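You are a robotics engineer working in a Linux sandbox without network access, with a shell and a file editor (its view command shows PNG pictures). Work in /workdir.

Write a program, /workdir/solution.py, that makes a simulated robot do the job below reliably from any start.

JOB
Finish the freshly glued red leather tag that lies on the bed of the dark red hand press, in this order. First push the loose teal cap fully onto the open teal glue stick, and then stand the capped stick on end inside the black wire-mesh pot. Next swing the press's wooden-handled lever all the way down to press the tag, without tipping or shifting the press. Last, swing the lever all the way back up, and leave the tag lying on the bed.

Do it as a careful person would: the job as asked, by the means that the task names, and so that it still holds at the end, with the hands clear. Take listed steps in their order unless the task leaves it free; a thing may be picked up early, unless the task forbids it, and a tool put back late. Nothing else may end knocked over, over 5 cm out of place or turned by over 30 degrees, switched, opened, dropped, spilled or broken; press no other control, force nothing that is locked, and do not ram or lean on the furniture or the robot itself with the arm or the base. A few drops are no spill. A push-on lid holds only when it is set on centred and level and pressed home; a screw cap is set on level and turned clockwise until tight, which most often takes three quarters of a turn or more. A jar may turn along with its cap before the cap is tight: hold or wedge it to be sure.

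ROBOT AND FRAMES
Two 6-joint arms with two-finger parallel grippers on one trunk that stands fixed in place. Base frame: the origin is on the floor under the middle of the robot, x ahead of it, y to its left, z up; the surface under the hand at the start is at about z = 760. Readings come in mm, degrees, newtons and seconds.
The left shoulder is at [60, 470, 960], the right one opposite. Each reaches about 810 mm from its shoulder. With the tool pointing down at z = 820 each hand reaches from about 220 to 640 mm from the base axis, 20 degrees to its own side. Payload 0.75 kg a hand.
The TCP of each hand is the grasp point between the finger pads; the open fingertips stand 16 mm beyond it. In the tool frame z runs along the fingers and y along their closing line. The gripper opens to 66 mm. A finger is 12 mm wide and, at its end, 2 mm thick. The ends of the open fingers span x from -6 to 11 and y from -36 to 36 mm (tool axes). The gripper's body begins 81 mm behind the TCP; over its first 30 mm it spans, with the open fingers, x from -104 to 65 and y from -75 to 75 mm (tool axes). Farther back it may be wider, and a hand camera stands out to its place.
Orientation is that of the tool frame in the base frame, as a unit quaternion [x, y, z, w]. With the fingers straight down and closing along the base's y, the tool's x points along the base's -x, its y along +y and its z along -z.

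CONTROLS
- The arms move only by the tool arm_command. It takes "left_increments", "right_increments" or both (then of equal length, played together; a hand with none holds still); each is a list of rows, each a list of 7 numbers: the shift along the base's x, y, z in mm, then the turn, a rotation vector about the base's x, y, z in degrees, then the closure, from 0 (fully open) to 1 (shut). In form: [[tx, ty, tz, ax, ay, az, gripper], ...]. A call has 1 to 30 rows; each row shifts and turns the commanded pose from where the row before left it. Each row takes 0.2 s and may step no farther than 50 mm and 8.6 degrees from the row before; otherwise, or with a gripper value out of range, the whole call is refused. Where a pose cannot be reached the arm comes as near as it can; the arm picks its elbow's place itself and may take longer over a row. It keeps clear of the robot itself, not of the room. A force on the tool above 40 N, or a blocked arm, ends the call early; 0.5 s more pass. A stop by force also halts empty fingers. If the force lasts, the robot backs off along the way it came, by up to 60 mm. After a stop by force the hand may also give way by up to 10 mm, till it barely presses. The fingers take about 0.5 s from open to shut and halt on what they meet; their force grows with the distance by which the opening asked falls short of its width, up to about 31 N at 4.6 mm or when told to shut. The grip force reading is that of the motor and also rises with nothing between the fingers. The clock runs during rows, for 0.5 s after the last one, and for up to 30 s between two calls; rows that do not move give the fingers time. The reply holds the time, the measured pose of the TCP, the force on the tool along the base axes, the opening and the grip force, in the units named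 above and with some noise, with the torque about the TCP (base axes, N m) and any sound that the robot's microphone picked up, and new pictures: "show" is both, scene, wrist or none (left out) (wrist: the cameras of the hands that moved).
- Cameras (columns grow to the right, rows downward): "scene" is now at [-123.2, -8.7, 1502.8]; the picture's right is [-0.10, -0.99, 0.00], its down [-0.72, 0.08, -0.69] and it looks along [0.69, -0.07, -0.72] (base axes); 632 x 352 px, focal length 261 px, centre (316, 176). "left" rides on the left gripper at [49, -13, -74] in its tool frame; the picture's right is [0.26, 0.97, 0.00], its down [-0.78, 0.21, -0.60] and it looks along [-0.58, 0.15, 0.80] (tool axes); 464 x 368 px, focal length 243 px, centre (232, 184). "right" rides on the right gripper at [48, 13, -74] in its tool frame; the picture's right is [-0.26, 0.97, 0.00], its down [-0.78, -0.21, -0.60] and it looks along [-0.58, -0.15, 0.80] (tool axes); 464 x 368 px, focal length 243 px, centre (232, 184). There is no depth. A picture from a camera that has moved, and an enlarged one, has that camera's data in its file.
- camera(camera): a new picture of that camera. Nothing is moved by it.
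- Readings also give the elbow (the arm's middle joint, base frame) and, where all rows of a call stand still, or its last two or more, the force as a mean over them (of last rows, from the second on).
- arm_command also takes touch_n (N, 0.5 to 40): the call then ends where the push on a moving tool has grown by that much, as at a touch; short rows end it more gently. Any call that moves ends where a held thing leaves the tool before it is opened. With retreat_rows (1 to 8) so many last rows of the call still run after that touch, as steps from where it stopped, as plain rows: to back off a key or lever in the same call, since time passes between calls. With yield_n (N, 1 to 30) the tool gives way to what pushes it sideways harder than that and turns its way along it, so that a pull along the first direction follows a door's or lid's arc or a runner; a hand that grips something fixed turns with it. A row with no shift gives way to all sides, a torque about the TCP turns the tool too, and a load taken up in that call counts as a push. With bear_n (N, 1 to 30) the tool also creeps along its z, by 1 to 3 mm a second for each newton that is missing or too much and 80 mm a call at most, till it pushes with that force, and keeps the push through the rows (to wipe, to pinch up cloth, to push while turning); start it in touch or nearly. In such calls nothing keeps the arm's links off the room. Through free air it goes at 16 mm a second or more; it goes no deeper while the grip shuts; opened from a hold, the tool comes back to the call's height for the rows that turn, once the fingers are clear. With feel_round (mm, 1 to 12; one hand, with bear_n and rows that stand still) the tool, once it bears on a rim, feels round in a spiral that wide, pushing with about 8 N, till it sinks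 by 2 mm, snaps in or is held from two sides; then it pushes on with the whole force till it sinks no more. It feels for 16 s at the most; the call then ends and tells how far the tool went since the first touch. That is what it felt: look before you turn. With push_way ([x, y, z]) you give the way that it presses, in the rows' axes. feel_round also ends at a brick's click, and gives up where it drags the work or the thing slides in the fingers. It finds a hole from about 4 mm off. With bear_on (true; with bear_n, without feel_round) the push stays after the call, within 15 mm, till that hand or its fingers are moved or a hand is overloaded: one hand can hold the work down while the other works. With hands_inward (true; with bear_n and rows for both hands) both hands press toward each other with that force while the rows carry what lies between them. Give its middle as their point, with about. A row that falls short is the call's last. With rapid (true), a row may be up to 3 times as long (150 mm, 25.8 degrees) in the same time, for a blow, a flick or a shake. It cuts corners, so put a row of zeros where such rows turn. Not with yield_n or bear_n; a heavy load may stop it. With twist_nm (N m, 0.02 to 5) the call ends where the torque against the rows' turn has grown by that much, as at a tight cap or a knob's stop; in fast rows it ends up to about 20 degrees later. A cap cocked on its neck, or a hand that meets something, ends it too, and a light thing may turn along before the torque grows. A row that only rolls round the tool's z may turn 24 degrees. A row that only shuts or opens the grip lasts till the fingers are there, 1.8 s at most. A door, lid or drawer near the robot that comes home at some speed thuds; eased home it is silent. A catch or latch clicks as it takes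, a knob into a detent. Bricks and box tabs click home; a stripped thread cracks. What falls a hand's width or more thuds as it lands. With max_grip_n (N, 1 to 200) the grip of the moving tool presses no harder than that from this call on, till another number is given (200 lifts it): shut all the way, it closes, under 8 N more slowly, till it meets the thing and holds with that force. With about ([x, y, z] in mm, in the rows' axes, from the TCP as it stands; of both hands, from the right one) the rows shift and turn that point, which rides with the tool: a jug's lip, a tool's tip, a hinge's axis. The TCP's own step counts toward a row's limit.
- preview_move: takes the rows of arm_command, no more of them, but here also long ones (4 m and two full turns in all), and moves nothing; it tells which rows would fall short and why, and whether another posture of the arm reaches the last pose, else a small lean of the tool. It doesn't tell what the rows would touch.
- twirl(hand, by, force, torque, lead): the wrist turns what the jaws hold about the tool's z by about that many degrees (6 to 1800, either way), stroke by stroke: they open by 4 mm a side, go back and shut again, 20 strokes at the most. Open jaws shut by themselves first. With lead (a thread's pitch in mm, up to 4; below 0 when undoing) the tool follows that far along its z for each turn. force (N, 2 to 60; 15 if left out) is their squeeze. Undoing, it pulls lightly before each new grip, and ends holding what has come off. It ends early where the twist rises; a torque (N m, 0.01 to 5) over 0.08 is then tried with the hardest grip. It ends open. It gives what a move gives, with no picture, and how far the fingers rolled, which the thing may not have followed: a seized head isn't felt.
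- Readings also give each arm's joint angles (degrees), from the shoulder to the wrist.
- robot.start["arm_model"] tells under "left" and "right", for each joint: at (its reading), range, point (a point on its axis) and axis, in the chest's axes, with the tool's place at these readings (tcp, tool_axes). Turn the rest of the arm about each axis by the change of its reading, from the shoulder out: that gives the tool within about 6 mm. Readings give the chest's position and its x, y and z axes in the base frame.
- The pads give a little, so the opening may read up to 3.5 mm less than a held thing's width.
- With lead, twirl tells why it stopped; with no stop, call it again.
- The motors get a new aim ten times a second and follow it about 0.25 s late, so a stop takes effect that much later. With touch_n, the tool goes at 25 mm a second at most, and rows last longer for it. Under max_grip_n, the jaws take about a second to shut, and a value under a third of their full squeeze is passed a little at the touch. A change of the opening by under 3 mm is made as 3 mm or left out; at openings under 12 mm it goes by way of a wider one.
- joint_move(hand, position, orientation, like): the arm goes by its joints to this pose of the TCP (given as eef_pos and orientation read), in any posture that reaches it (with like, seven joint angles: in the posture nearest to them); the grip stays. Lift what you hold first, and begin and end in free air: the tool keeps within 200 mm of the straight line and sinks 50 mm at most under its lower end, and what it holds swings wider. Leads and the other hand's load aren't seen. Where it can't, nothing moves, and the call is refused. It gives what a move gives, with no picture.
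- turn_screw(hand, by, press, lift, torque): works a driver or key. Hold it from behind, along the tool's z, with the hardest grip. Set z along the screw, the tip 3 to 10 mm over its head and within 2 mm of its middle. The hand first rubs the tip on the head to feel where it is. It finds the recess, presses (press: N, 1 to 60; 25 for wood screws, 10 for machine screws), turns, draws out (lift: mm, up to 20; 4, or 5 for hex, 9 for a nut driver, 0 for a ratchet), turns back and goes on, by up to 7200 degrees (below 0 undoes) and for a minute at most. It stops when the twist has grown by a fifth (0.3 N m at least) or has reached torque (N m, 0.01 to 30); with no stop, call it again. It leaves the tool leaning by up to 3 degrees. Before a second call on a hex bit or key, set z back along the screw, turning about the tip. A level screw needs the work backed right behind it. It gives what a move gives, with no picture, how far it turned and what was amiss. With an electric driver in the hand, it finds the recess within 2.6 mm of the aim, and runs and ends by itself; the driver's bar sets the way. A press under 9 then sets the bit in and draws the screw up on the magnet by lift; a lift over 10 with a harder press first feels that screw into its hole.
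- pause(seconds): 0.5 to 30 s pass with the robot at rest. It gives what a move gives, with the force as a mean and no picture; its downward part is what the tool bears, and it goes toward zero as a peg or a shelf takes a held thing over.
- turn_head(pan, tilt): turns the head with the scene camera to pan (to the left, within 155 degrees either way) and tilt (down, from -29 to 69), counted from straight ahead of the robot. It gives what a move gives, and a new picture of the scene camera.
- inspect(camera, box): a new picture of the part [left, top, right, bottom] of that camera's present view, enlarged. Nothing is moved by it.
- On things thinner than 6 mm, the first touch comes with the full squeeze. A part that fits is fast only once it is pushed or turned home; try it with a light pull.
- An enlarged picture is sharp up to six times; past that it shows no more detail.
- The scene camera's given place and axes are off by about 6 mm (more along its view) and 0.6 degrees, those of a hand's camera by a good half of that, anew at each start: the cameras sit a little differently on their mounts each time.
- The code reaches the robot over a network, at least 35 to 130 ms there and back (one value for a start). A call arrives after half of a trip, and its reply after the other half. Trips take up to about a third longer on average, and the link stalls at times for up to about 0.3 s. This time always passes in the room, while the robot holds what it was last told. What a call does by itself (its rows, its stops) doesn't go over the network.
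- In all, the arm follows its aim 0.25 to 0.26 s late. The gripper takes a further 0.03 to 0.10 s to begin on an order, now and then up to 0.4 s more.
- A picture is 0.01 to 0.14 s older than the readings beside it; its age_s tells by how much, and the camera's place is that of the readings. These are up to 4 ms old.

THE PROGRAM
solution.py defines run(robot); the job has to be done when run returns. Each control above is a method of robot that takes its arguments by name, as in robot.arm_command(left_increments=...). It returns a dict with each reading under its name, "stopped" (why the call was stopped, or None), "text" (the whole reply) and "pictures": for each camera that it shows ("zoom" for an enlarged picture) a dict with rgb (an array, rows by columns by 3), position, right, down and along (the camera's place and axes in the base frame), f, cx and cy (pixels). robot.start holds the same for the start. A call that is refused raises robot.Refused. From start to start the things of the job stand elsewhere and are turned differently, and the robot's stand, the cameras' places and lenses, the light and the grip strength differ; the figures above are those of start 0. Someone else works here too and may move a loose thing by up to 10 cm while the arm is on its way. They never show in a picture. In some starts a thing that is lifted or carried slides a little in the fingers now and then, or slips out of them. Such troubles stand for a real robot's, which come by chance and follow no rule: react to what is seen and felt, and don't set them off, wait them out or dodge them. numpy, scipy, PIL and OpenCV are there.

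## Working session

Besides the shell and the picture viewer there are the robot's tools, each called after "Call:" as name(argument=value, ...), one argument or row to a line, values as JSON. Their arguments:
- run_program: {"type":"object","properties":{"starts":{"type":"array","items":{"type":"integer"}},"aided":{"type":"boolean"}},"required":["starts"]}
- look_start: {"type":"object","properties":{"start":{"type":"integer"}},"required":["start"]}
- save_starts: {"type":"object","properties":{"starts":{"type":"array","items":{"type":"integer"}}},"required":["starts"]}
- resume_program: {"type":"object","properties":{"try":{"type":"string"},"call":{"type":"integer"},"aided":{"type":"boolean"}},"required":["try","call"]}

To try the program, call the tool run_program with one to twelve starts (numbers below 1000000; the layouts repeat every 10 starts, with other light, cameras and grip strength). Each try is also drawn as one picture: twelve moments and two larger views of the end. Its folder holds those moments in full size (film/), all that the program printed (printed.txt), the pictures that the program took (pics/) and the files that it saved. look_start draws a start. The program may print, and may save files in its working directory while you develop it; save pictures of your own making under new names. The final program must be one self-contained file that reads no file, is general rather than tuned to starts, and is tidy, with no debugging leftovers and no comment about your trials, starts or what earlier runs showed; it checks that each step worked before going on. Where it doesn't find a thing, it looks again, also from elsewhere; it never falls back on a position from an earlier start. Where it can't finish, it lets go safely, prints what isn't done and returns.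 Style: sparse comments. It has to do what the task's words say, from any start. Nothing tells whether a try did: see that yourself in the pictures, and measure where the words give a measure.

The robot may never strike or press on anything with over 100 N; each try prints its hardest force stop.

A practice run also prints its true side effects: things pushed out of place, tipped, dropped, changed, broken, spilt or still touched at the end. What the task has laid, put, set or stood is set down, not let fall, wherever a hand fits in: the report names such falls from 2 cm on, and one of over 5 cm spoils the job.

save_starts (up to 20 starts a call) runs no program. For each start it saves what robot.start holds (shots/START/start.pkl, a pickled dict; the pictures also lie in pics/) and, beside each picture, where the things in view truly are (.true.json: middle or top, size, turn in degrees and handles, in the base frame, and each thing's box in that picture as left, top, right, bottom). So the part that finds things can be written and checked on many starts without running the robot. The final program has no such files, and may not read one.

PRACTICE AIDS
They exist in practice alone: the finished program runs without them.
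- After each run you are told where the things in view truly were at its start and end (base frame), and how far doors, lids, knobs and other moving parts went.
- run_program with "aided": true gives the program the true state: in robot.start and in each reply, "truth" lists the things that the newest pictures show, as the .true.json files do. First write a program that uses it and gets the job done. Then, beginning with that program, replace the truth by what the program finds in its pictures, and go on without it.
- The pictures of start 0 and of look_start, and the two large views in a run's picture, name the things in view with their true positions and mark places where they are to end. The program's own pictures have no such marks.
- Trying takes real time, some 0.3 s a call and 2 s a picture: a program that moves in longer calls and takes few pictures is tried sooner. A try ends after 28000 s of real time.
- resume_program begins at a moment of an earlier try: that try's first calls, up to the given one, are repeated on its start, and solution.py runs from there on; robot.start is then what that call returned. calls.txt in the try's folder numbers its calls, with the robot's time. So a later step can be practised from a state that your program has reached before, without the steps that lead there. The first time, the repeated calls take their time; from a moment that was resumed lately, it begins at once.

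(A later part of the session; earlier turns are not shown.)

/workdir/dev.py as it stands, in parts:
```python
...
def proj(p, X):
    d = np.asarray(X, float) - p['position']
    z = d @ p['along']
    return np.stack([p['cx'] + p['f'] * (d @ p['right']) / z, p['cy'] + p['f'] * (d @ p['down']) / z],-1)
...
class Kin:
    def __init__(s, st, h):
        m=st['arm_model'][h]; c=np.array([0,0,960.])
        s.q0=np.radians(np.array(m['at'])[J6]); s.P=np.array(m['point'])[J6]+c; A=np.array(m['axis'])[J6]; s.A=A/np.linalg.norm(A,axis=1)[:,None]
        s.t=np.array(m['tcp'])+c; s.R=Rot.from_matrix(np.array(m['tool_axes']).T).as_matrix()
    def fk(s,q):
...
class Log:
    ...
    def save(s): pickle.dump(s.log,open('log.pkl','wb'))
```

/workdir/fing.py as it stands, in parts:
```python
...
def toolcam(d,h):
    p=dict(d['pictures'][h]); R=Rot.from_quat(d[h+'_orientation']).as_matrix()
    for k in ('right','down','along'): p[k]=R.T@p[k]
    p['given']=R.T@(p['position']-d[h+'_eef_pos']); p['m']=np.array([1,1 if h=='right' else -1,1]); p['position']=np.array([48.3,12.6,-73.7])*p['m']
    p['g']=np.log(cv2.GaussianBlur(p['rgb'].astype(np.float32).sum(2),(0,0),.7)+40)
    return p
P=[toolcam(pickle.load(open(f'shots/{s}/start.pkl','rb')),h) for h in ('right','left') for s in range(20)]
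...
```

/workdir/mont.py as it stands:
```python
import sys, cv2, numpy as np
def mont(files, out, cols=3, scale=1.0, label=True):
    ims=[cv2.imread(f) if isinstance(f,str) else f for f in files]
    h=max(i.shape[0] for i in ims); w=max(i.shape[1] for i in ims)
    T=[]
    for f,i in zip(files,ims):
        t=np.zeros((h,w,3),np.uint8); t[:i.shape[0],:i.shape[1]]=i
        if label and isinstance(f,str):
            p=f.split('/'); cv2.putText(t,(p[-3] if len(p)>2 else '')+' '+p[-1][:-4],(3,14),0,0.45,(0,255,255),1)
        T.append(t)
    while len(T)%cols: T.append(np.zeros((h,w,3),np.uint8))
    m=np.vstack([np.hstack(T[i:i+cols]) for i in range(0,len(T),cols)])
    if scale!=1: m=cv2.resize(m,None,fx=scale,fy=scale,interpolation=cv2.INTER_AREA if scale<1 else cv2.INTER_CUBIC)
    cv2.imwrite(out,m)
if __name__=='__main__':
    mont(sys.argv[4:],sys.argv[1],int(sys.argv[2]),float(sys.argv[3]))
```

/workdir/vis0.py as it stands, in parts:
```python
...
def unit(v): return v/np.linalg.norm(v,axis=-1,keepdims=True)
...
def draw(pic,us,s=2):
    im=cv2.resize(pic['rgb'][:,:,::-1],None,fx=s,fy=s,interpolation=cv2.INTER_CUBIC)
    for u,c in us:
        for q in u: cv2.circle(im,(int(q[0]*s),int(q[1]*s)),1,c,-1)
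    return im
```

View /workdir/v/a.png

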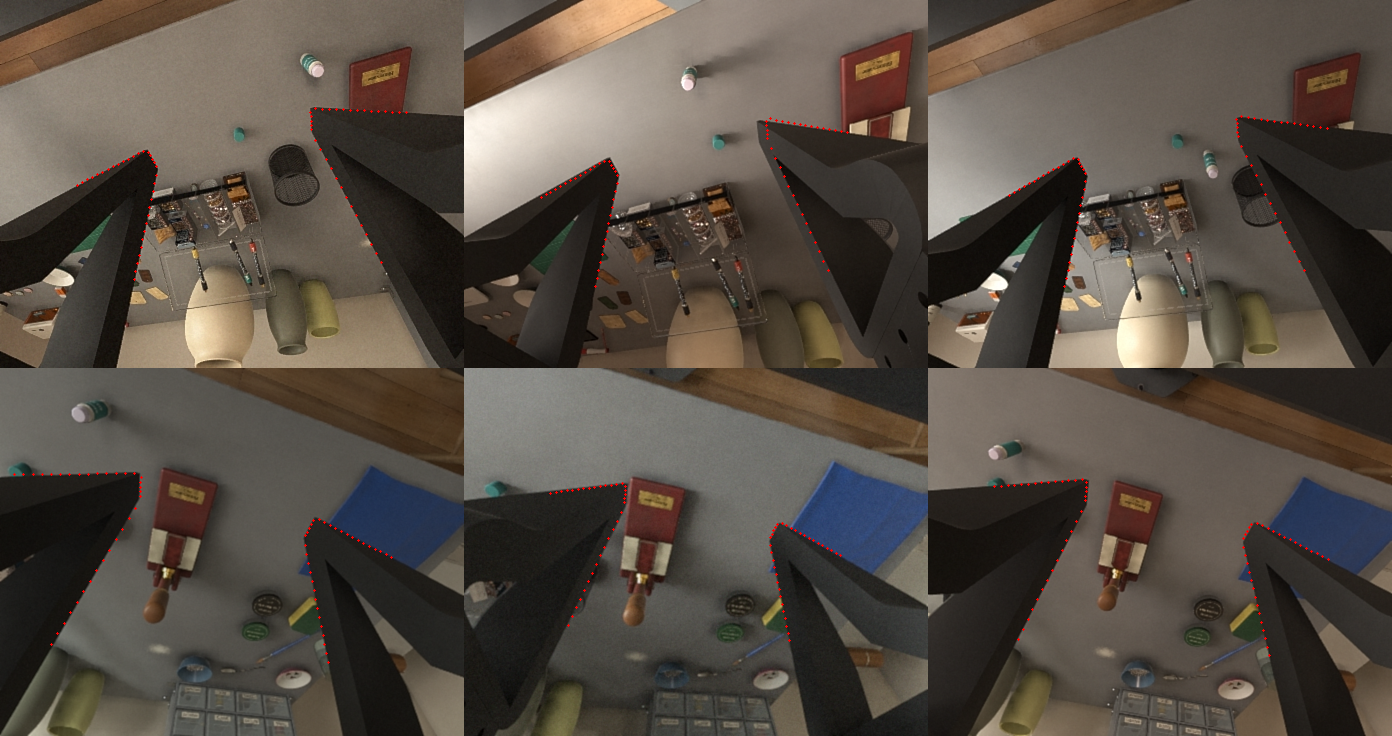

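```bash
cd /workdir; cat > fing2.py <<'EOF'
exec(open('fing.py').read().split("p=P[0]")[0])
from scipy.sparse import lil_matrix
def mkV(x):
    # A near outer edge, B tip near corner (outer), C tip far corner, D far inner edge
    A=[x[0],x[1],-15]; B=[x[2],x[3],x[4]]; C=[x[5],x[6],x[7]]; D=[x[8],x[9],-30]
    a=np.array([A,B,C,D]); b=a.copy(); a[:,1]*=-1
    a+=x[10:22].reshape(4,3); b-=x[10:22].reshape(4,3)
    return np.array([a,b])
def cam(p,d):
    q=dict(p); R=rm(d[3:]/100)
    for k in ('right','down','along'): q[k]=R@p[k]
    q['position']=p['position']+d[:3]; return q
def pts(p,V,d):
    U=[];N=[]; q=cam(p,d)
    for v in V:
        u=proj(q,v*p['m']); c=u.mean(0)
        for i,n in enumerate((14,5,14)):
            t=np.linspace(.2,.8,n) if i==1 else np.linspace(.05,.95,n); e=unit(u[i+1]-u[i]); nn=np.array([e[1],-e[0]]); nn*=np.sign(nn@(u[i]-c))
            U.append(u[i]+t[:,None]*(u[i+1]-u[i])); N.append(np.tile(nn,(n,1)))
    return np.vstack(U),np.vstack(N)
def samp(img,u): 
    u=(u-.5).astype(np.float32); return cv2.remap(img,u[...,0],u[...,1],cv2.INTER_LINEAR,borderMode=cv2.BORDER_REPLICATE)
def edg(p,u,n,L):
    s=np.arange(-L-1,L+1.01,.25); pr=samp(p['g'],u[:,None]+s[None,:,None]*n[:,None]); g=pr[:,8:]-pr[:,:-8]; i=g.argmax(1); return u+s[4:-4][i][:,None]*n, g.max(1)>.12
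V0=np.array([[[17.86, -41.0, -18.54], [8.85, -34.5, 15.17], [0.75, -33.0, 12.32], [-8.75, -33.0, -32.49]], [[18.66, 40.0, -22.01], [1.11, 33.0, 33.77], [-11.22, 33.0, 34.25], [-16.44, 33.0, -33.8]]])
G=np.array(np.meshgrid(*[np.arange(-10,10.1,1.2)]*3)).reshape(3,-1).T; G=np.c_[G,0*G][::2]
O=[];D=[]
for p in P:
    sc=[]
    for d in G:
        u,n=pts(p,V0,d); sc.append(np.clip(samp(p['g'],(u+3*n)[None])-samp(p['g'],(u-3*n)[None]),-.2,.4).mean())
    d=G[np.argmax(sc)]; D.append(d)
    for L in (8,5,3):
        u,n=pts(p,V0,d); e,w=edg(p,u,n,L)
        d=least_squares(lambda x:np.r_[w*np.sum((pts(p,V0,x)[0]-e)*n,1),x[3:]*.3],d,loss='cauchy',f_scale=1).x
    u,n=pts(p,V0,d); O.append(edg(p,u,n,3))
D=np.array(D)
seg=np.repeat([0,1,2,4,5,6],[14,5,14]*2)
def dist(p,V,d,e):
    u=proj(cam(p,d),V.reshape(-1,3)*p['m']); t=unit(u[seg+1]-u[seg]); return (e-u[seg])[:,0]*t[:,1]-(e-u[seg])[:,1]*t[:,0]
x0=np.r_[15,40,6,35,16,-3,33,16,-12,33,np.zeros(12)]
def res(x):
    V=mkV(x); DD=x[22:].reshape(-1,6)
    return np.concatenate([np.r_[w*dist(p,V,d,e),d[:3]*.1,d[3:]*.5] for p,d,(e,w) in zip(P,DD,O)]+[x[10:22]*.3,(x[:10]-x0[:10])*.02])
x=np.r_[x0,np.zeros(240)]
S=lil_matrix((len(res(x)),len(x))); S[:,:22]=1
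for i in range(40): S[72*i:72*i+72,22+6*i:28+6*i]=1
from scipy.optimize._numdiff import approx_derivative, group_columns
g=group_columns(S)
for it in range(40):
    r=res(x); J=approx_derivative(res,x,method='2-point',abs_step=1e-5,sparsity=(S,g)).toarray(); w=1/(1+(r/(.5 if it>10 else 30))**2); w[np.r_[np.tile(np.arange(72)>=66,40),np.ones(22,bool)]]=1
    x-=np.linalg.solve(J.T@(w[:,None]*J)+1e-6*np.eye(len(x)),J.T@(w*r))
    if it in (20,28,34): O=[edg(p,*pts(p,mkV(x),d),2.5) for p,d in zip(P,x[22:].reshape(-1,6))]
print(np.median(abs(r)),np.percentile(abs(r),90)); V=mkV(x); D=x[22:].reshape(-1,6)
print(V.round(2).tolist()); print(D.mean(0),D.std(0),abs(D).max(0)); print(D[[0,1,4,7,20]]); print(np.linalg.norm(D[:,:3],axis=1).round(1))
mont([draw(P[i],[(pts(P[i],V,D[i])[0],(0,0,255))],1) for i in (1,7,12,25,30,38)],'v/a.png',3)
EOF
time python3 fing2.py
```

```text
0.1781944959138822 0.3851050896760422
[[[17.88, -36.04, -15.15], [14.1, -28.09, 3.02], [5.88, -27.72, 2.28], [-5.49, -30.76, -29.87]], [[18.14, 36.04, -14.85], [14.78, 28.09, 2.32], [6.83, 27.72, 1.01], [-4.22, 30.76, -30.13]]]
[-0.03  0.11  0.03  0.18 -0.    0.02] [2.37 2.27 3.13 0.37 0.42 0.35] [5.88 5.22 6.26 0.81 1.12 1.02]
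[[ 1.66  1.69 -4.38 -0.36  0.03 -0.02]
 [-2.   -1.2   1.12  0.09 -0.31  0.2 ]
 [-1.18 -1.05  2.17  0.55 -0.01 -0.  ]
 [ 3.12  3.57 -4.12  0.04  0.27 -0.08]
 [ 1.05  2.75 -0.3  -0.58 -0.81 -0.18]]
[5.  2.6 4.1 7.6 2.7 3.5 3.  6.3 3.5 5.4 6.4 7.6 1.5 1.6 6.7 5.6 2.6 2.4 2.1 2.6 3.  0.6 2.2 7.5 4.  8.2 1.8 5.6 3.7 2.4 3.6 4.2 3.4 4.5 5.6 3.  6.9 4.  4.2 3.4]
real	0m24.681s
user	0m27.995s
sys	0m0.207s
```

```bash
cd /workdir; sed -i 's/(x\[:10\]-x0\[:10\])\*.02\]/(x[:10]-x0[:10])*np.array([.02,.02,.02,.02,10,.02,10,10,.02,.02])]/; s/d\[:3\]\*.1,/d[:3]*.05,/' fing2.py; echo "print(D[:20].mean(0),D[20:].mean(0)); print(np.corrcoef(D[:,:3].T,np.array([p['given']-p['position'] for p in P]).T)[:3,3:]); print(np.array([p['given']-p['position'] for p in P]).std(0))" >> fing2.py; python3 fing2.py
```

```text
0.1498121300524749 0.3193023517015415
[[[14.5, -47.54, -14.75], [8.55, -32.83, 15.87], [-1.43, -32.75, 15.73], [-17.43, -36.94, -30.28]], [[14.89, 47.54, -15.25], [8.85, 32.83, 16.14], [-1.41, 32.75, 16.27], [-16.94, 36.94, -29.72]]]
[0.   0.13 0.28 0.17 0.   0.04] [2.83 2.2  3.67 0.33 0.41 0.35] [6.6  6.28 7.61 0.87 1.12 0.8 ]
[[ 2.05  4.06 -4.82 -0.3  -0.05 -0.03]
 [-2.43  0.64  1.54  0.12 -0.16  0.33]
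 [-1.21  0.49  2.85  0.34 -0.19 -0.14]
 [ 3.59  6.28 -4.87  0.1   0.49 -0.08]
 [ 1.34  1.44 -0.05 -0.47 -0.89 -0.07]]
[6.6 3.  3.  8.6 3.1 2.4 4.5 8.7 3.3 6.4 6.4 9.2 2.9 1.7 7.4 6.2 2.5 2.7 3.3 1.1 2.  1.7 3.5 8.4 4.  8.9 1.1 7.2 4.7 1.9 5.2 4.6 2.7 4.5 6.4 3.3 6.5 3.6 5.9 4.7]
[-0.62  0.45  1.05  0.15  0.07  0.05] [ 0.63 -0.2  -0.49  0.19 -0.06  0.02]
[[ 0.06 -0.11 -0.11]
 [-0.16 -0.02  0.06]
 [-0.18  0.07 -0.04]]
[0.65 0.42 0.93]
```

View /workdir/v/a.png

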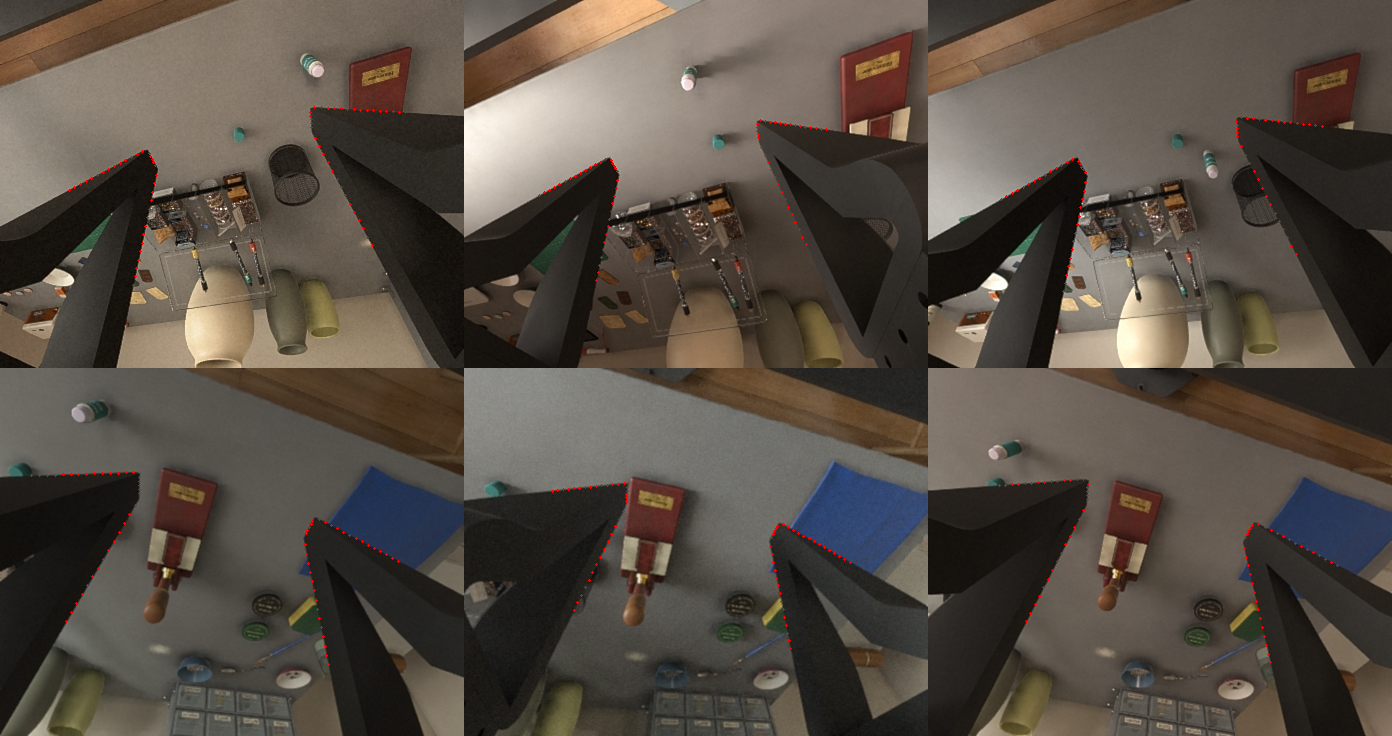

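```bash
cd /workdir
cat > core.py <<'EOF'
"""Cap the glue stick, stand it in the mesh pot, then work the press lever down and up."""
import cv2
import numpy as np
from scipy.optimize import least_squares
from scipy.spatial.transform import Rotation

UP = np.array([0.0, 0.0, 1.0])
TABLE = 760.0
JOINTS = [0, 1, 3, 4, 5, 6]
DEAD_BAND = np.radians([0.15, 0.9, 0.45, 0.4, 0.4, 0.5])
OPENING = 66.0
TIP = np.array([3.6, 0.0, 16.0])
MOUNT = np.array([48.3, 12.6, -73.7])
FINGER = np.array([[14.7, 47.5, -15.0], [8.7, 32.8, 16.0], [-1.4, 32.75, 16.0], [-17.2, 36.9, -30.0]])

RADIUS = 10.0
CAP_HEIGHT = 20.4
LABEL = (13.3, 57.1)
SHOULDER = 58.5
STICK_HEIGHT = 74.0


class Trouble(Exception):
    """A step did not work out."""


def note(*args):
    pass


# ---------------------------------------------------------------- geometry

def unit(v):
    return v / np.maximum(np.linalg.norm(v, axis=-1, keepdims=True), 1e-12)


def norm(v):
    return float(np.linalg.norm(v))


def turn(vector):
    return Rotation.from_rotvec(vector).as_matrix()


def turn_of(matrix):
    return Rotation.from_matrix(matrix).as_rotvec()


def angle(a, b):
    return float(np.degrees(np.arccos(np.clip(unit(a) @ unit(b), -1, 1))))


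def swing(a, b):
    """The shortest turn that takes direction a to direction b."""
    return turn(unit(np.cross(a, b)) * np.radians(angle(a, b)))


def level(heading):
    return np.array([np.cos(np.radians(heading)), np.sin(np.radians(heading)), 0.0])


def heading_of(v):
    return float(np.degrees(np.arctan2(v[1], v[0])))


def attitude(heading, tilt):
    """Tool frame with the fingers pointing down, leaning by tilt toward heading."""
    return turn(UP * np.radians(heading)) @ turn([0, -np.radians(tilt), 0]) @ np.diag([-1.0, 1.0, -1.0])


# ---------------------------------------------------------------- pictures

class View:
    """A picture with its camera."""

    def __init__(self, picture):
        self.rgb = picture['rgb']
        self.at = np.array(picture['position'], float)
        self.axes = np.array([picture['right'], picture['down'], picture['along']], float).T
        self.f = float(picture['f'])
        self.centre = np.array([picture['cx'], picture['cy']], float)
        self.size = np.array(self.rgb.shape[1::-1])
        self.cache = {}

    def project(self, points):
        c = (points - self.at) @ self.axes
        return self.centre + self.f * c[..., :2] / np.maximum(c[..., 2:], 1.0)

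    def ray(self, pixels):
        u = (np.asarray(pixels, float) - self.centre) / self.f
        return unit(np.concatenate([u, np.ones(u.shape[:-1] + (1,))], -1) @ self.axes.T)

    def on_level(self, pixels, z):
        d = self.ray(pixels)
        return self.at + d * (z - self.at[2]) / np.minimum(d[..., 2:], -1e-3)

    def scale(self, point):
        return self.f / max((point - self.at) @ self.axes[:, 2], 1.0)

    def inside(self, pixels, margin=3):
        return np.all((pixels > margin) & (pixels < self.size - margin), -1)

    def channel(self, name):
        if name not in self.cache:
            r, g, b = np.moveaxis(self.rgb.astype(np.float32), -1, 0)
            self.cache[name] = {'teal': lambda: (g + b) / 2 - r,
                                'pale': lambda: r.copy(),
                                'shade': lambda: g.copy(),
                                'dark': lambda: -80 * np.log(r + g + b + 40)}[name]()
        return self.cache[name]

    def sample(self, name, pixels):
        u = (pixels - 0.5).astype(np.float32)
        flat = u.reshape(-1, u.shape[-2], 2)
        values = cv2.remap(self.channel(name), flat[..., 0], flat[..., 1], cv2.INTER_LINEAR,
                           borderMode=cv2.BORDER_REPLICATE)
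        return values.reshape(u.shape[:-1])

    def edges(self, name, pixels, normals, reach):
        """Along each normal, the place and height of the channel's steepest fall."""
        steps = np.arange(-reach - 1, reach + 1.01, 0.5)
        along = normals[:, ::-1] * [-1, 1]
        line = pixels[:, None] + steps[:, None] * normals[:, None]
        profile = np.mean([self.sample(name, line + k * along[:, None]) for k in range(-2, 3)], 0)
        fall = cv2.GaussianBlur(profile[:, :-4] - profile[:, 4:], (7, 1), 1.2)
        if name == 'shade':
            fall = np.abs(fall) * 3
        i = np.clip(fall.argmax(1), 1, fall.shape[1] - 2)
        a, b, c = (fall[np.arange(len(i)), i + k] for k in (-1, 0, 1))
        shift = steps[2 + i] + 0.5 * np.clip(0.5 * (a - c) / np.minimum(a - 2 * b + c, -1e-6), -1, 1)
        return pixels + shift[:, None] * normals, b * self.inside(pixels)


def fit_outline(view, outline, start, reaches, prior=None):
    """Fit outline(x) -> (pixels, normals, channels) to the picture's edges.

    Returns x and, for each outline point, whether an edge lies on it."""
    x = np.array(start, float)
    for reach in reaches:
        pixels, normals, names = outline(x)
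        found, height = np.zeros_like(pixels), np.zeros(len(pixels))
        for name in set(names):
            k = names == name
            found[k], height[k] = view.edges(name, pixels[k], normals[k], reach)
        seen = height > 6

        def misfit(x):
            off = seen * np.sum((outline(x)[0] - found) * normals, 1)
            return off if prior is None else np.r_[off, prior(x)]

        result = least_squares(misfit, x, loss='cauchy', f_scale=max(reach / 6, 0.4), max_nfev=12)
        x = result.x
    return x, seen & (np.abs(result.fun[:len(seen)]) < 1.2)


def round_outline(view, parts, base, axis):
    """Outline points of a turned body.

    A part is (kind, radius, height, extent, count, channel, middle): both 'side' lines from height to
    extent, or that share of the 'near' or 'far' arc at height; an 'end' is whichever arc is in outline."""
    to_camera = view.at - base
    above = to_camera @ axis
    e1 = to_camera - above * axis
    distance = norm(e1)
    e1 = unit(e1)
    e2 = np.cross(axis, e1)
    rows, names = [], []
    for kind, r, h, extent, n, name, middle in parts:
        limb = np.arccos(min(r / max(distance, 1e-6), 0.999))
        if kind == 'end':
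            kind = 'far' if (above - h) * (h - middle) > 0 else 'near'
        if kind == 'side':
            heights, around = np.tile(np.linspace(h, extent, n // 2), 2), np.repeat([limb, -limb], n // 2)
        elif kind == 'near':
            heights, around = np.full(n, h), np.linspace(-extent, extent, n) * limb
        else:
            heights, around = np.full(n, h), np.pi + np.linspace(-extent, extent, n) * (np.pi - limb)
        rows.append(np.c_[np.full(n, r), heights, around, np.full(n, kind == 'side'), np.full(n, middle)])
        names += [name] * n
    r, h, around, side, middle = np.vstack(rows).T[:, :, None]
    points = base + h * axis + r * (np.cos(around) * e1 + np.sin(around) * e2)
    tangents = side * axis + (1 - side) * (np.cos(around) * e2 - np.sin(around) * e1)
    pixels = view.project(points)
    normals = unit(view.project(points + 0.05 * tangents) - pixels)[:, ::-1] * [1, -1]
    normals *= np.sign(np.sum(normals * (pixels - view.project(base + middle * axis)), 1))[:, None]
    return pixels, normals, np.array(names)


class Body:
    """The pose of a turned body: the middle of its foot and its axis."""

    def __init__(self, base, axis, score=0.0):
        self.base, self.axis, self.score = np.array(base, float), unit(np.array(axis, float)), score

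    def point(self, height):
        return self.base + height * self.axis

    def moved(self, x, pivot):
        e = unit(np.cross(self.axis, [0.31, 0.83, 0.47]))
        axis = unit(self.axis + (x[3] * e + x[4] * np.cross(self.axis, e)) / 50)
        return Body(self.point(pivot) + x[:3] - pivot * axis, axis)


def fit_body(view, parts, guess, reaches, hold_axis=0.0, hold_place=0.0):
    pivot = parts[0][6]

    def outline(x):
        body = guess.moved(x, pivot)
        return round_outline(view, parts, body.base, body.axis)

    x, hit = fit_outline(view, outline, np.zeros(5), reaches, lambda x: np.r_[x[:3] * hold_place, x[3:] * hold_axis])
    body = guess.moved(x, pivot)
    body.score, body.hit = float(hit.mean()), hit
    note('fit', view, outline(x)[0], hit)
    return body


CAP = [('side', RADIUS, 1.5, CAP_HEIGHT - 2.5, 24, 'teal', 10), ('end', RADIUS, 0, 0.9, 18, 'teal', 10),
       ('end', 9.4, CAP_HEIGHT, 0.7, 18, 'teal', 10)]
BAND = [('side', RADIUS, LABEL[0] + 1.5, LABEL[1] - 1.5, 40, 'teal', 35),
        ('near', RADIUS, LABEL[0], 0.85, 14, 'teal', 35), ('near', RADIUS, LABEL[1], 0.85, 14, 'teal', 35)]
KNOB = [('end', 9.5, 0.3, 0.8, 8, 'pale', 35)]
GLUE = [('side', 7.5, 69, 72, 6, 'pale', 60), ('end', 6.5, 73.6, 0.6, 10, 'pale', 60)]


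def teal_mask(view):
    r, g, b = np.moveaxis(cv2.GaussianBlur(view.rgb, (0, 0), 0.8).astype(np.float32), -1, 0)
    return ((g - r > 0.22 * g) & (g - r > 10) & (b - r > 0.45 * (g - r)) & (b - r < 1.3 * (g - r))).astype(np.uint8)


def teal_blobs(view, least):
    """Outlines of the teal patches of at least so many pixels."""
    contours, _ = cv2.findContours(teal_mask(view), cv2.RETR_EXTERNAL, cv2.CHAIN_APPROX_NONE)
    return [c[:, 0] + 0.5 for c in contours if cv2.contourArea(c) >= least]


def fit_blob(view, parts, blob, guess, hold_axis):
    """Bring a body's outline round a patch, by their extents in all directions."""
    ways = np.array([level(a)[:2] for a in range(0, 360, 15)])
    extent = (blob @ ways.T).max(0) + 0.5
    pivot = parts[0][6]
    middle = guess.point(pivot)
    middle = view.at + view.ray((blob.min(0) + blob.max(0)) / 2) * norm(middle - view.at)
    guess = Body(middle - pivot * guess.axis, guess.axis)
    scale = view.scale(middle)

    def misfit(x):
        body = guess.moved(x, pivot)
        pixels = round_outline(view, parts, body.base, body.axis)[0]
        return np.r_[((pixels @ ways.T).max(0) - extent) / scale, x[3:] * hold_axis, x[:3] * 0.01]

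    result = least_squares(misfit, np.zeros(5), loss='soft_l1', f_scale=0.5, max_nfev=15)
    body = guess.moved(result.x, pivot)
    body.misfit = float(np.abs(result.fun[:len(ways)]).mean())
    return body


def finger_outline(view, place):
    pixels, normals = [], []
    for corners in (FINGER, FINGER * [1, -1, 1]):
        u = view.project((corners - place[:3] - view.at) @ turn(place[3:] / 100) + view.at)
        for i, share in enumerate((np.linspace(0.05, 0.95, 14), np.linspace(0.2, 0.8, 5), np.linspace(0.05, 0.95, 14))):
            normal = unit(u[i + 1] - u[i])[::-1] * [1, -1]
            pixels.append(u[i] + share[:, None] * (u[i + 1] - u[i]))
            normals.append(np.tile(normal * np.sign(normal @ (u[i] - u.mean(0))), (len(share), 1)))
    pixels = np.vstack(pixels)
    return pixels, np.vstack(normals), np.array(['dark'] * len(pixels))


# ---------------------------------------------------------------- arms

class Arm:
    def __init__(self, robot, side):
        self.robot, self.side = robot, side
        self.sign = 1 if side == 'left' else -1
        model = robot.start['arm_model'][side]
        chest = np.array(robot.start['chest position'])
        self.rest = np.radians(np.array(model['at'])[JOINTS])
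        self.points = np.array(model['point'])[JOINTS] + chest
        self.axes = unit(np.array(model['axis'])[JOINTS])
        self.rest_p = np.array(model['tcp']) + chest
        self.rest_r = Rotation.from_matrix(np.array(model['tool_axes']).T).as_matrix()
        self.limits = np.radians(np.array(model['range'])[JOINTS])
        self.shoulder = self.points[1]
        self.closure = 0.0
        self.camera_shift, self.camera_turn = np.zeros(3), np.eye(3)
        self.read(robot.start)
        self.rebase()

    def read(self, reply):
        self.reply = reply
        self.p = np.array(reply[self.side + '_eef_pos'])
        self.r = Rotation.from_quat(reply[self.side + '_orientation']).as_matrix()
        self.q = np.radians(np.array(reply[self.side + '_joint angles'])[JOINTS])
        self.gap = reply[self.side + '_finger_gap']
        self.force = np.array(reply.get(self.side + '_mean force', reply[self.side + '_wrist_force']))
        return reply

    def rebase(self):
        self.aim_p, self.aim_r = self.p.copy(), self.r.copy()

    def forward(self, q):
        r, t, points, axes = np.eye(3), np.zeros(3), [], []
        for point, axis, step in zip(self.points, self.axes, turn(self.axes * (q - self.rest)[:, None])):
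            points.append(r @ point + t)
            axes.append(r @ axis)
            t = t + r @ (point - step @ point)
            r = r @ step
        p = r @ self.rest_p + t
        return p, r @ self.rest_r, np.vstack([np.cross(axes, p - np.array(points)).T, np.array(axes).T])

    def inverse(self, p, r):
        q = self.q.copy()
        weight = np.array([1, 1, 1, 200, 200, 200])
        for _ in range(30):
            p1, r1, jacobian = self.forward(q)
            jacobian = jacobian * weight[:, None]
            error = np.r_[p - p1, turn_of(r @ r1.T)] * weight
            step = np.linalg.solve(jacobian.T @ jacobian + 25 * np.eye(6), jacobian.T @ error)
            q += step * min(1.0, 0.3 / max(np.abs(step).max(), 1e-9))
            if np.abs(step).max() < 1e-6:
                break
        return q

    def bearing(self, point):
        return heading_of(point - self.shoulder)

    def stretch(self, p, r):
        """How far the wrist is from the shoulder at this pose."""
        return norm(p - 200 * r[:, 2] - self.shoulder)

    def tip(self):
        return self.p + self.r @ TIP

    def play(self, poses, rest=0, **options):
        """Command the poses, one a row."""
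        rows, p, r = [], self.aim_p, self.aim_r
        for p1, r1 in poses:
            rows.append([float(v) for v in (*(p1 - p), *np.degrees(turn_of(r1 @ r.T)), self.closure)])
            p, r = p1, r1
        rows += [[0.0] * 6 + [self.closure]] * rest
        for i in range(0, len(rows), 30):
            self.read(self.robot.arm_command(**{self.side + '_increments': rows[i:i + 30]}, **options))
            if self.reply['stopped']:
                note('stopped', self.reply['stopped'])
                self.rebase()
                return False
        self.aim_p, self.aim_r = p, r
        return True

    def line(self, p, r, step, start=None):
        p0, r0 = start or (self.aim_p, self.aim_r)
        twist = turn_of(r @ r0.T)
        n = int(max(norm(p - p0) / step, np.degrees(norm(twist)) / 6)) + 1
        return [(p0 + (p - p0) * k / n, turn(twist * k / n) @ r0) for k in range(1, n + 1)]

    def move(self, p, r=None, step=25, **options):
        return self.play(self.line(np.array(p, float), self.aim_r if r is None else r, step), **options)

    def settle(self, p, r, within=1.0, tries=8, point=TIP, step=8):
        """Bring the measured pose to the one given, leading each joint by its friction."""
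        goal = p + r @ point
        last = np.zeros(6)
        for attempt in range(tries):
            miss = goal - self.p - self.r @ point
            now = self.inverse(self.p, self.r)
            jacobian = self.forward(now)[2]
            at_point = jacobian[:3] + np.cross(jacobian[3:].T, self.r @ point).T
            need = self.inverse(p, r) - now
            twist = np.degrees(norm(turn_of(r @ self.r.T)))
            if twist < 0.8 or attempt >= 3:
                if norm(miss) < within:
                    return True
                need[3:] = 0
                need[:3] = np.linalg.solve(at_point[:, :3], miss)
            need[np.abs(need) * np.maximum(np.linalg.norm(at_point, axis=0), 100) < 0.35 * within] = 0
            aim = self.inverse(self.aim_p, self.aim_r)
            way = np.sign(need)
            lead = np.where((way == last) & (way != 0), aim - now, way * DEAD_BAND * 0.8)
            last = way
            p1, r1, _ = self.forward(now + need + lead)
            if not self.move(p1, r1, step):
                return False
            note('settle', np.degrees(need), np.degrees(lead), goal - self.p - self.r @ point)
        return norm(goal - self.p - self.r @ point) < within

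    def grip(self, gap, **options):
        self.closure = float(np.clip(1 - gap / OPENING, 0, 1))
        self.play([], rest=2, **options)

    def view_of(self, picture):
        view = View(picture)
        view.at = view.at + self.r @ self.camera_shift
        view.axes = self.r @ self.camera_turn @ self.r.T @ view.axes
        return view

    def look(self):
        self.read(self.robot.camera(camera=self.side))
        self.wide = self.view_of(self.reply['pictures'][self.side])
        return self.wide

    def zoom(self, points, margin):
        """An enlarged picture of the place of these points, with a margin in mm."""
        box = frame(self.wide, points, margin)
        return self.view_of(self.read(self.robot.inspect(camera=self.side, box=box))['pictures']['zoom'])

    def calibrate(self):
        """Find where the hand's camera sits from the outline of the open fingers."""
        self.camera_shift, self.camera_turn = np.zeros(3), np.eye(3)
        view = self.look()
        given = self.r.T @ (view.at - self.p)
        view.at, view.axes = MOUNT * [1, -self.sign, 1], self.r.T @ view.axes
        span = np.arange(-10.5, 10.6, 1.5)
        shifts = np.stack(np.meshgrid(span, span, span), -1).reshape(-1, 3)
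        pixels, normals, _ = finger_outline(view, np.zeros(6))
        slopes = [finger_outline(view, np.eye(6)[i])[0] - pixels for i in range(3)]
        trial = pixels + np.tensordot(shifts, slopes, 1)
        contrast = view.sample('dark', trial - 3 * normals) - view.sample('dark', trial + 3 * normals)
        best = shifts[np.clip(contrast, -15, 30).mean(1).argmax()]
        x, hit = fit_outline(view, lambda x: finger_outline(view, x), np.r_[best, 0, 0, 0], (6, 4, 2),
                             lambda x: x[3:] * 0.6)
        note('mount', x, hit.mean())
        if hit.mean() < 0.7:
            return False
        self.camera_shift, self.camera_turn = view.at + x[:3] - given, turn(x[3:] / 100)
        return True


def frame(view, points, margin):
    """A box of the picture's shape round the points."""
    points = np.atleast_2d(points)
    pixels = view.project(points)
    half = (pixels.max(0) - pixels.min(0)) / 2 + margin * view.scale(points.mean(0))
    half = view.size / 2 * np.clip((half / (view.size / 2)).max(), 1 / 6, 1)
    middle = np.clip((pixels.max(0) + pixels.min(0)) / 2, half, view.size - half)
    return [int(round(v)) for v in (*(middle - half), *(middle + half))]
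EOF
cat > wrap.py <<'EOF'
import sys; sys.path.insert(0,'/workdir')
import core, cv2, pickle, numpy as np, os, traceback
from dev import Log
np.set_printoptions(precision=2, suppress=True, linewidth=200)
class Dbg:
    def __init__(s): s.n=0; s.robot=None; s.quiet=set()
    def __call__(s,*a):
        if a[0]=='fit':
            v,u,hit=a[1:4]; im=v.rgb[:,:,::-1].copy()
            for q,h in zip(u,hit): cv2.circle(im,(int(q[0]*8-4),int(q[1]*8-4)),8,(0,255,0) if h else (0,0,255),-1,cv2.LINE_AA,3)
            os.makedirs('dbg',exist_ok=True); s.n+=1; cv2.imwrite('dbg/%03d_c%03d.png'%(s.n,len(s.robot.log)-1 if s.robot else 0),im); return
        if a[0] in s.quiet: return
        print('[%d]'%(len(s.robot.log)-1 if s.robot else 0),*[round(x,2) if isinstance(x,float) else x for x in a])
dbg=Dbg(); core.note=dbg
def wrap(main):
    def run(robot):
        robot=Log(robot); dbg.robot=robot
        try: main(robot)
        finally:
            robot.save(); print(' '*1500)
    return run
EOF
cat > solution.py <<'EOF'
import sys; sys.path.insert(0,'/workdir')
from wrap import *
from core import *
def find(arm, parts, guess, fine, hold=0.3):
    v=arm.look(); mid=guess.point(parts[0][6]); u=v.project(mid)
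    blob=min(teal_blobs(v,(8*v.scale(mid))**2),key=lambda b:norm(b.mean(0)-u))
    b=fit_blob(v,parts,blob,guess,hold)
    z=arm.zoom([b.point(0),b.point(parts[0][6]*2)],16)
    b=fit_body(z,fine,b,(14,6,3,2),0.02)
    note('found',b.base,np.degrees(b.axis[:2]),b.score); return b
def main(robot):
    T={t['name']:np.array([*t['centre'][:2],760.]) for t in robot.start['truth']}
    L,R=Arm(robot,'left'),Arm(robot,'right')
    L.move([260,330,1100],attitude(-20,0))
    print(R.calibrate())
    cap=Body(T['glue cap'],UP); stick=Body(T['glue stick'],UP)
    tilt=12
    r=attitude(R.bearing(cap.base),tilt)
    R.closure=0.25
    R.move(cap.point(150)-r@TIP,r)
    R.move(cap.point(50)-r@TIP,r,rest=1)
    for h in (28,7,7):
        cap=find(R,CAP,cap,CAP)
        r=swing(UP,cap.axis)@attitude(R.bearing(cap.base),tilt)
        note('tool frame',R.r.T@(cap.point(7)-R.p))
        R.settle(cap.point(h)-r@TIP,r,0.7)
    R.grip(0)
    print(R.reply['text'])
    R.look(); R.zoom(cap.point(10),18)
    R.move(R.aim_p+[0,0,95],rest=1)
    R.look(); R.zoom(R.tip(),18)
    r=attitude(R.bearing(stick.base),tilt)
    R.move(stick.point(105)-r@TIP,r,rest=1)
    R.look(); R.zoom(R.tip(),18); R.zoom([stick.point(0),stick.point(75)],20)
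    print(R.gap)
run=wrap(main)
EOF
```

```text
(no output)
```

Call:
run_program(
  starts=[0],
  aided=true,
)

```text
start 0: the program crashed; ended at 3 s after 2 calls; force stops 0; side effects: none; picture: runs/006_start0/film.png
truly, at the start (base frame, mm): glue stick middle [470.0, -64.0, 797.0], turned 147.0 degrees; tool pot middle [571.0, -29.0, 809.0], turned 40.0 degrees; press lever middle [491.0, 100.0, 902.0], turned to -48.0 degrees (shut -48.0, open 1.0); glue cap middle [430.0, -150.0, 770.0], turned -90.0 degrees; red leather blank middle [498.0, 100.0, 791.0], turned -90.0 degrees; embossing press middle [467.0, 100.0, 792.0], turned -90.0 degrees; torn envelope middle [547.0, -190.0, 782.0], turned -90.0 degrees
truly, at the end (base frame, mm): glue stick middle [470.0, -64.0, 797.0], turned 147.0 degrees; tool pot middle [571.0, -29.0, 809.0], turned 40.0 degrees; press lever middle [491.0, 100.0, 902.0], turned to -48.0 degrees (shut -48.0, open 1.0); glue cap middle [430.0, -150.0, 770.0], turned -90.0 degrees; microfibre cloth middle [387.0, 483.0, 763.0], its own corners [[265.0, 609.0, 763.0], [260.0, 370.0, 764.0], [502.0, 363.0, 763.0], [506.0, 601.0, 763.0]], 100% lying open; red leather blank middle [498.0, 100.0, 791.0], turned -90.0 degrees; embossing press middle [467.0, 100.0, 792.0], turned -90.0 degrees; torn envelope middle [547.0, -190.0, 782.0], turned -90.0 degrees
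truly, parts that move: press lever turns from -48 (shut) to 1 (open) degrees: -48 at the start, -48 to -48 on the way, -48 at the end
                                                                                                                                                                                                                                                                                                                                                                                                                                                                                                                                                                                                                                                                                                                                                                                                                                                                                                                                                                                                                                                                                                                                                                                                                                                                                                                                                                                                                                                                                                                                                            
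Traceback (most recent call last):
  File "/workdir/wrap.py", line 18, in run
    try: main(robot)
         ~~~~^^^^^^^
  File "solution.py", line 15, in main
    print(R.calibrate())
          ~~~~~~~~~~~^^
  File "/workdir/core.py", line 410, in calibrate
    view = self.look()
  File "/workdir/core.py", line 398, in look
    self.read(self.robot.camera(camera=self.side))
    ~~~~~~~~~^^^^^^^^^^^^^^^^^^^^^^^^^^^^^^^^^^^^^
  File "/workdir/core.py", line 292, in read
    self.p = np.array(reply[self.side + '_eef_pos'])
                      ~~~~~^^^^^^^^^^^^^^^^^^^^^^^^
KeyError: 'right_eef_pos'
```

```bash
cd /workdir; python3 - <<'EOF'
s=open('core.py').read()
s=s.replace("""        self.read(robot.start)
        self.rebase()
""","""        self.read(robot.start)
        self.rebase()
        view = View(robot.start['pictures'][side])
        self.mount_p, self.mount_r = self.r.T @ (view.at - self.p), self.r.T @ view.axes
""")
s=s.replace("""        view = View(picture)
        view.at = view.at + self.r @ self.camera_shift
""","""        view = View(picture)
        self.r = Rotation.from_matrix(view.axes @ self.mount_r.T).as_matrix()
        self.p = view.at - self.r @ self.mount_p
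        view.at = view.at + self.r @ self.camera_shift
""")
s=s.replace("""        self.read(self.robot.camera(camera=self.side))
        self.wide = self.view_of(self.reply['pictures'][self.side])
""","""        self.wide = self.view_of(self.robot.camera(camera=self.side)['pictures'][self.side])
""")
s=s.replace("self.read(self.robot.inspect(camera=self.side, box=box))","self.robot.inspect(camera=self.side, box=box)")
s=s.replace("""        given = self.r.T @ (view.at - self.p)
""","").replace("view.at + x[:3] - given","view.at + x[:3] - self.mount_p")
open('core.py','w').write(s)
s=open('wrap.py').read()
s=s.replace("""        try: main(robot)
        finally:
            robot.save(); print(' '*1500)""","""        old=sys.stdout; sys.stdout=open('notes.txt','w',buffering=1)
        try: main(robot)
        finally:
            sys.stdout=old; robot.save()""")
open('wrap.py','w').write(s)
EOF
```

```text
(no output)
```

Call:
run_program(
  starts=[0],
  aided=true,
)

```text
start 0: the program ran to its end; ended at 36 s after 44 calls; force stops 0; side effects: glue stick/cap is still touched; picture: runs/007_start0/film.png
truly, at the start (base frame, mm): glue stick middle [470.0, -64.0, 797.0], turned 147.0 degrees; tool pot middle [571.0, -29.0, 809.0], turned 40.0 degrees; press lever middle [491.0, 100.0, 902.0], turned to -48.0 degrees (shut -48.0, open 1.0); glue cap middle [430.0, -150.0, 770.0], turned -90.0 degrees; red leather blank middle [498.0, 100.0, 791.0], turned -90.0 degrees; embossing press middle [467.0, 100.0, 792.0], turned -90.0 degrees; torn envelope middle [547.0, -190.0, 782.0], turned -90.0 degrees
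truly, at the end (base frame, mm): glue stick middle [470.0, -64.0, 797.0], turned 147.0 degrees; tool pot middle [571.0, -29.0, 809.0], turned 40.0 degrees; press lever middle [491.0, 100.0, 902.0], turned to -48.0 degrees (shut -48.0, open 1.0); glue cap middle [472.0, -56.0, 879.0], turned -99.0 degrees; torn envelope middle [547.0, -190.0, 782.0], turned -90.0 degrees; red leather blank middle [498.0, 100.0, 791.0], turned -90.0 degrees; embossing press middle [467.0, 100.0, 792.0], turned -90.0 degrees; leaf charm packet middle [625.0, -189.0, 768.0], turned -90.0 degrees; seed bead bag middle [634.0, -188.0, 788.0], turned -90.0 degrees; bead organiser middle [601.0, -300.0, 787.0], turned -90.0 degrees; gold star snap box middle [557.0, -355.0, 773.0], turned -91.0 degrees; bronze flower snap box middle [633.0, -355.0, 773.0], turned -90.0 degrees; organiser lid middle [751.0, -301.0, 854.0], turned to 144.1 degrees (shut 0.0, open 144.0); pewter flower snap box middle [604.0, -412.0, 773.0], turned -90.0 degrees; microfibre cloth middle [387.0, 483.0, 763.0], its own corners [[265.0, 609.0, 763.0], [260.0, 370.0, 764.0], [502.0, 363.0, 763.0], [506.0, 601.0, 763.0]], 100% lying open; gilding wax lid middle [600.0, 330.0, 778.0], turned -90.0 degrees
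truly, parts that move: press lever turns from -48 (shut) to 1 (open) degrees: -48 at the start, -48 to -48 on the way, -48 at the end; teal setter grip slides from 0 (shut) to 40 (open) mm: -0 at the start, -0 to -0 on the way, -0 at the end; organiser lid turns from 0 (shut) to 144 (open) degrees: 144.1 at the start, 144.1 to 144.1 on the way, 144.1 at the end
```

```bash
cd /workdir; D=$(ls -d runs/*_start0 | tail -1); grep -v -E "^(left|chest|head)" $D/notes.txt; python3 mont.py v/a.png 4 1 $(ls $D/dbg/*.png | tail -1) $(ls $D/pics/*.png | tail -7)
```

```text
[2] mount [ 1.99  4.31 -4.83 -0.27 -0.1   0.34] 0.94
True
[6] found [ 427.13 -157.6   759.55] [2.2 2.6] 0.97
[6] tool frame [18.98 -5.7  65.36]
[7] settle [ 0.2   4.64 -1.89 -2.44  0.85  2.5 ] [ 0.12  0.72 -0.36 -0.32  0.32  0.4 ] [6.84 4.45 1.65]
[8] settle [ 0.38  0.66 -1.54 -1.6   0.14  1.55] [ 0.5   1.38 -1.9  -1.92  0.46  1.95] [-0.89  1.52 -0.44]
[9] settle [ 0.2   0.1  -0.09  0.    0.    0.  ] [ 0.74  1.47 -1.97  0.    0.    0.  ] [ 0.63 -4.32  0.07]
[10] settle [-0.43 -0.27  0.46  0.    0.    0.  ] [-0.12 -0.72  0.36  0.    0.    0.  ] [7.12 6.08 7.92]
[11] settle [ 0.   -0.29 -1.21  0.    0.    0.  ] [ 0.   -1.06 -0.36  0.    0.    0.  ] [7.28 5.13 5.21]
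[12] settle [-0.08  0.1  -1.33  0.    0.    0.  ] [-0.12  0.72 -1.52  0.    0.    0.  ] [1.51 1.34 0.12]
[13] settle [ 0.    0.2  -0.38  0.    0.    0.  ] [ 0.    0.88 -1.9   0.    0.    0.  ] [-0.31 -0.98 -1.89]
[14] settle [-0.07  0.2   0.04  0.    0.    0.  ] [-0.12  1.07  0.36  0.    0.    0.  ] [7.61 5.34 4.75]
[16] found [ 427.4  -155.37  758.77] [2.64 2.64] 0.97
[16] tool frame [-3.73 -1.82 34.57]
[17] settle [ 2.85  2.87 -1.44 -8.91 -2.82  8.81] [ 0.12  0.72 -0.36 -0.32 -0.32  0.4 ] [5.97 4.91 0.39]
[18] settle [ 0.51  0.77 -1.54 -1.75  0.13  1.68] [ 0.63  1.49 -1.9  -2.07  0.32  2.08] [0.34 1.63 0.41]
[19] settle [ 0.12  0.07 -0.22  0.    0.    0.  ] [ 0.78  1.61 -2.24  0.    0.    0.  ] [ 2.47 -4.86  0.01]
[20] settle [-0.63 -0.14  0.26  0.    0.    0.  ] [-0.12 -0.72  0.36  0.    0.    0.  ] [7.86 5.75 5.67]
[21] settle [-0.07  0.05 -1.38  0.    0.    0.  ] [ 0.35  0.72 -0.36  0.    0.    0.  ] [8.06 5.7  5.16]
[22] settle [-0.08  0.14 -1.45  0.    0.    0.  ] [ 0.77  0.83 -1.78  0.    0.    0.  ] [ 3.66 -3.7  -0.53]
[23] settle [-0.61  0.12 -0.1   0.    0.    0.  ] [ 0.71  0.92 -1.96  0.    0.    0.  ] [ 3.83 -5.14 -1.35]
[24] settle [-0.76  0.16  0.    0.    0.    0.  ] [0.44 1.03 0.   0.   0.   0.  ] [9.52 1.03 3.8 ]
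[26] found [ 427.55 -153.89  758.44] [2.74 2.42] 0.9
[26] tool frame [-5.85 -5.   13.82]
[27] settle [  2.47   0.48  -1.95 -10.2    0.22  10.75] [ 0.12  0.72 -0.36 -0.32  0.32  0.4 ] [7.56 7.2  4.74]
[28] settle [ 0.8   0.35 -1.76 -2.41  0.19  2.23] [ 0.92  1.07 -2.12 -2.73  0.51  2.63] [-1.64 -0.73 -3.52]
[29] settle [0.06 0.38 0.06 0.   0.   0.  ] [0.77 1.37 0.36 0.   0.   0.  ] [9.86 2.7  5.64]
[30] settle [-0.53  0.   -1.29  0.    0.    0.  ] [-0.12  0.   -0.36  0.    0.    0.  ] [9.81 2.33 5.53]
[31] settle [-0.55  0.   -1.25  0.    0.    0.  ] [-0.11  0.   -1.53  0.    0.    0.  ] [1.55 1.24 1.35]
[32] settle [ 0.    0.   -0.28  0.    0.    0.  ] [ 0.    0.   -1.84  0.    0.    0.  ] [-1.07 -1.67 -1.35]
[33] settle [-0.07  0.    0.26  0.    0.    0.  ] [-0.12  0.    0.36  0.    0.    0.  ] [5.42 4.5  4.41]
[34] settle [ 0.    0.   -0.99  0.    0.    0.  ] [ 0.    0.   -0.36  0.    0.    0.  ] [5.84 4.28 3.88]
clock: 32.3
right_eef_pos: [425.7, -157.7, 778.0]
right_orientation: [-0.356, 0.93, 0.072, 0.047]
right_wrist_force: [7.5, 6.9, 0.4]
right_mean force: [7.47, 6.56, -0.11]
right_moment: [-0.25, 0.25, 0.09]
right_finger_gap: 15.2
right_grasp_force: 30.9
right_joint angles: [37.9, 35.9, 0.0, 94.2, 9.3, 42.7, -10.5]
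right_elbow: [237.1, -332.0, 1168.1]
right joints allow a turn about the tool's z of: [180.0, -160.0]
14.2
```

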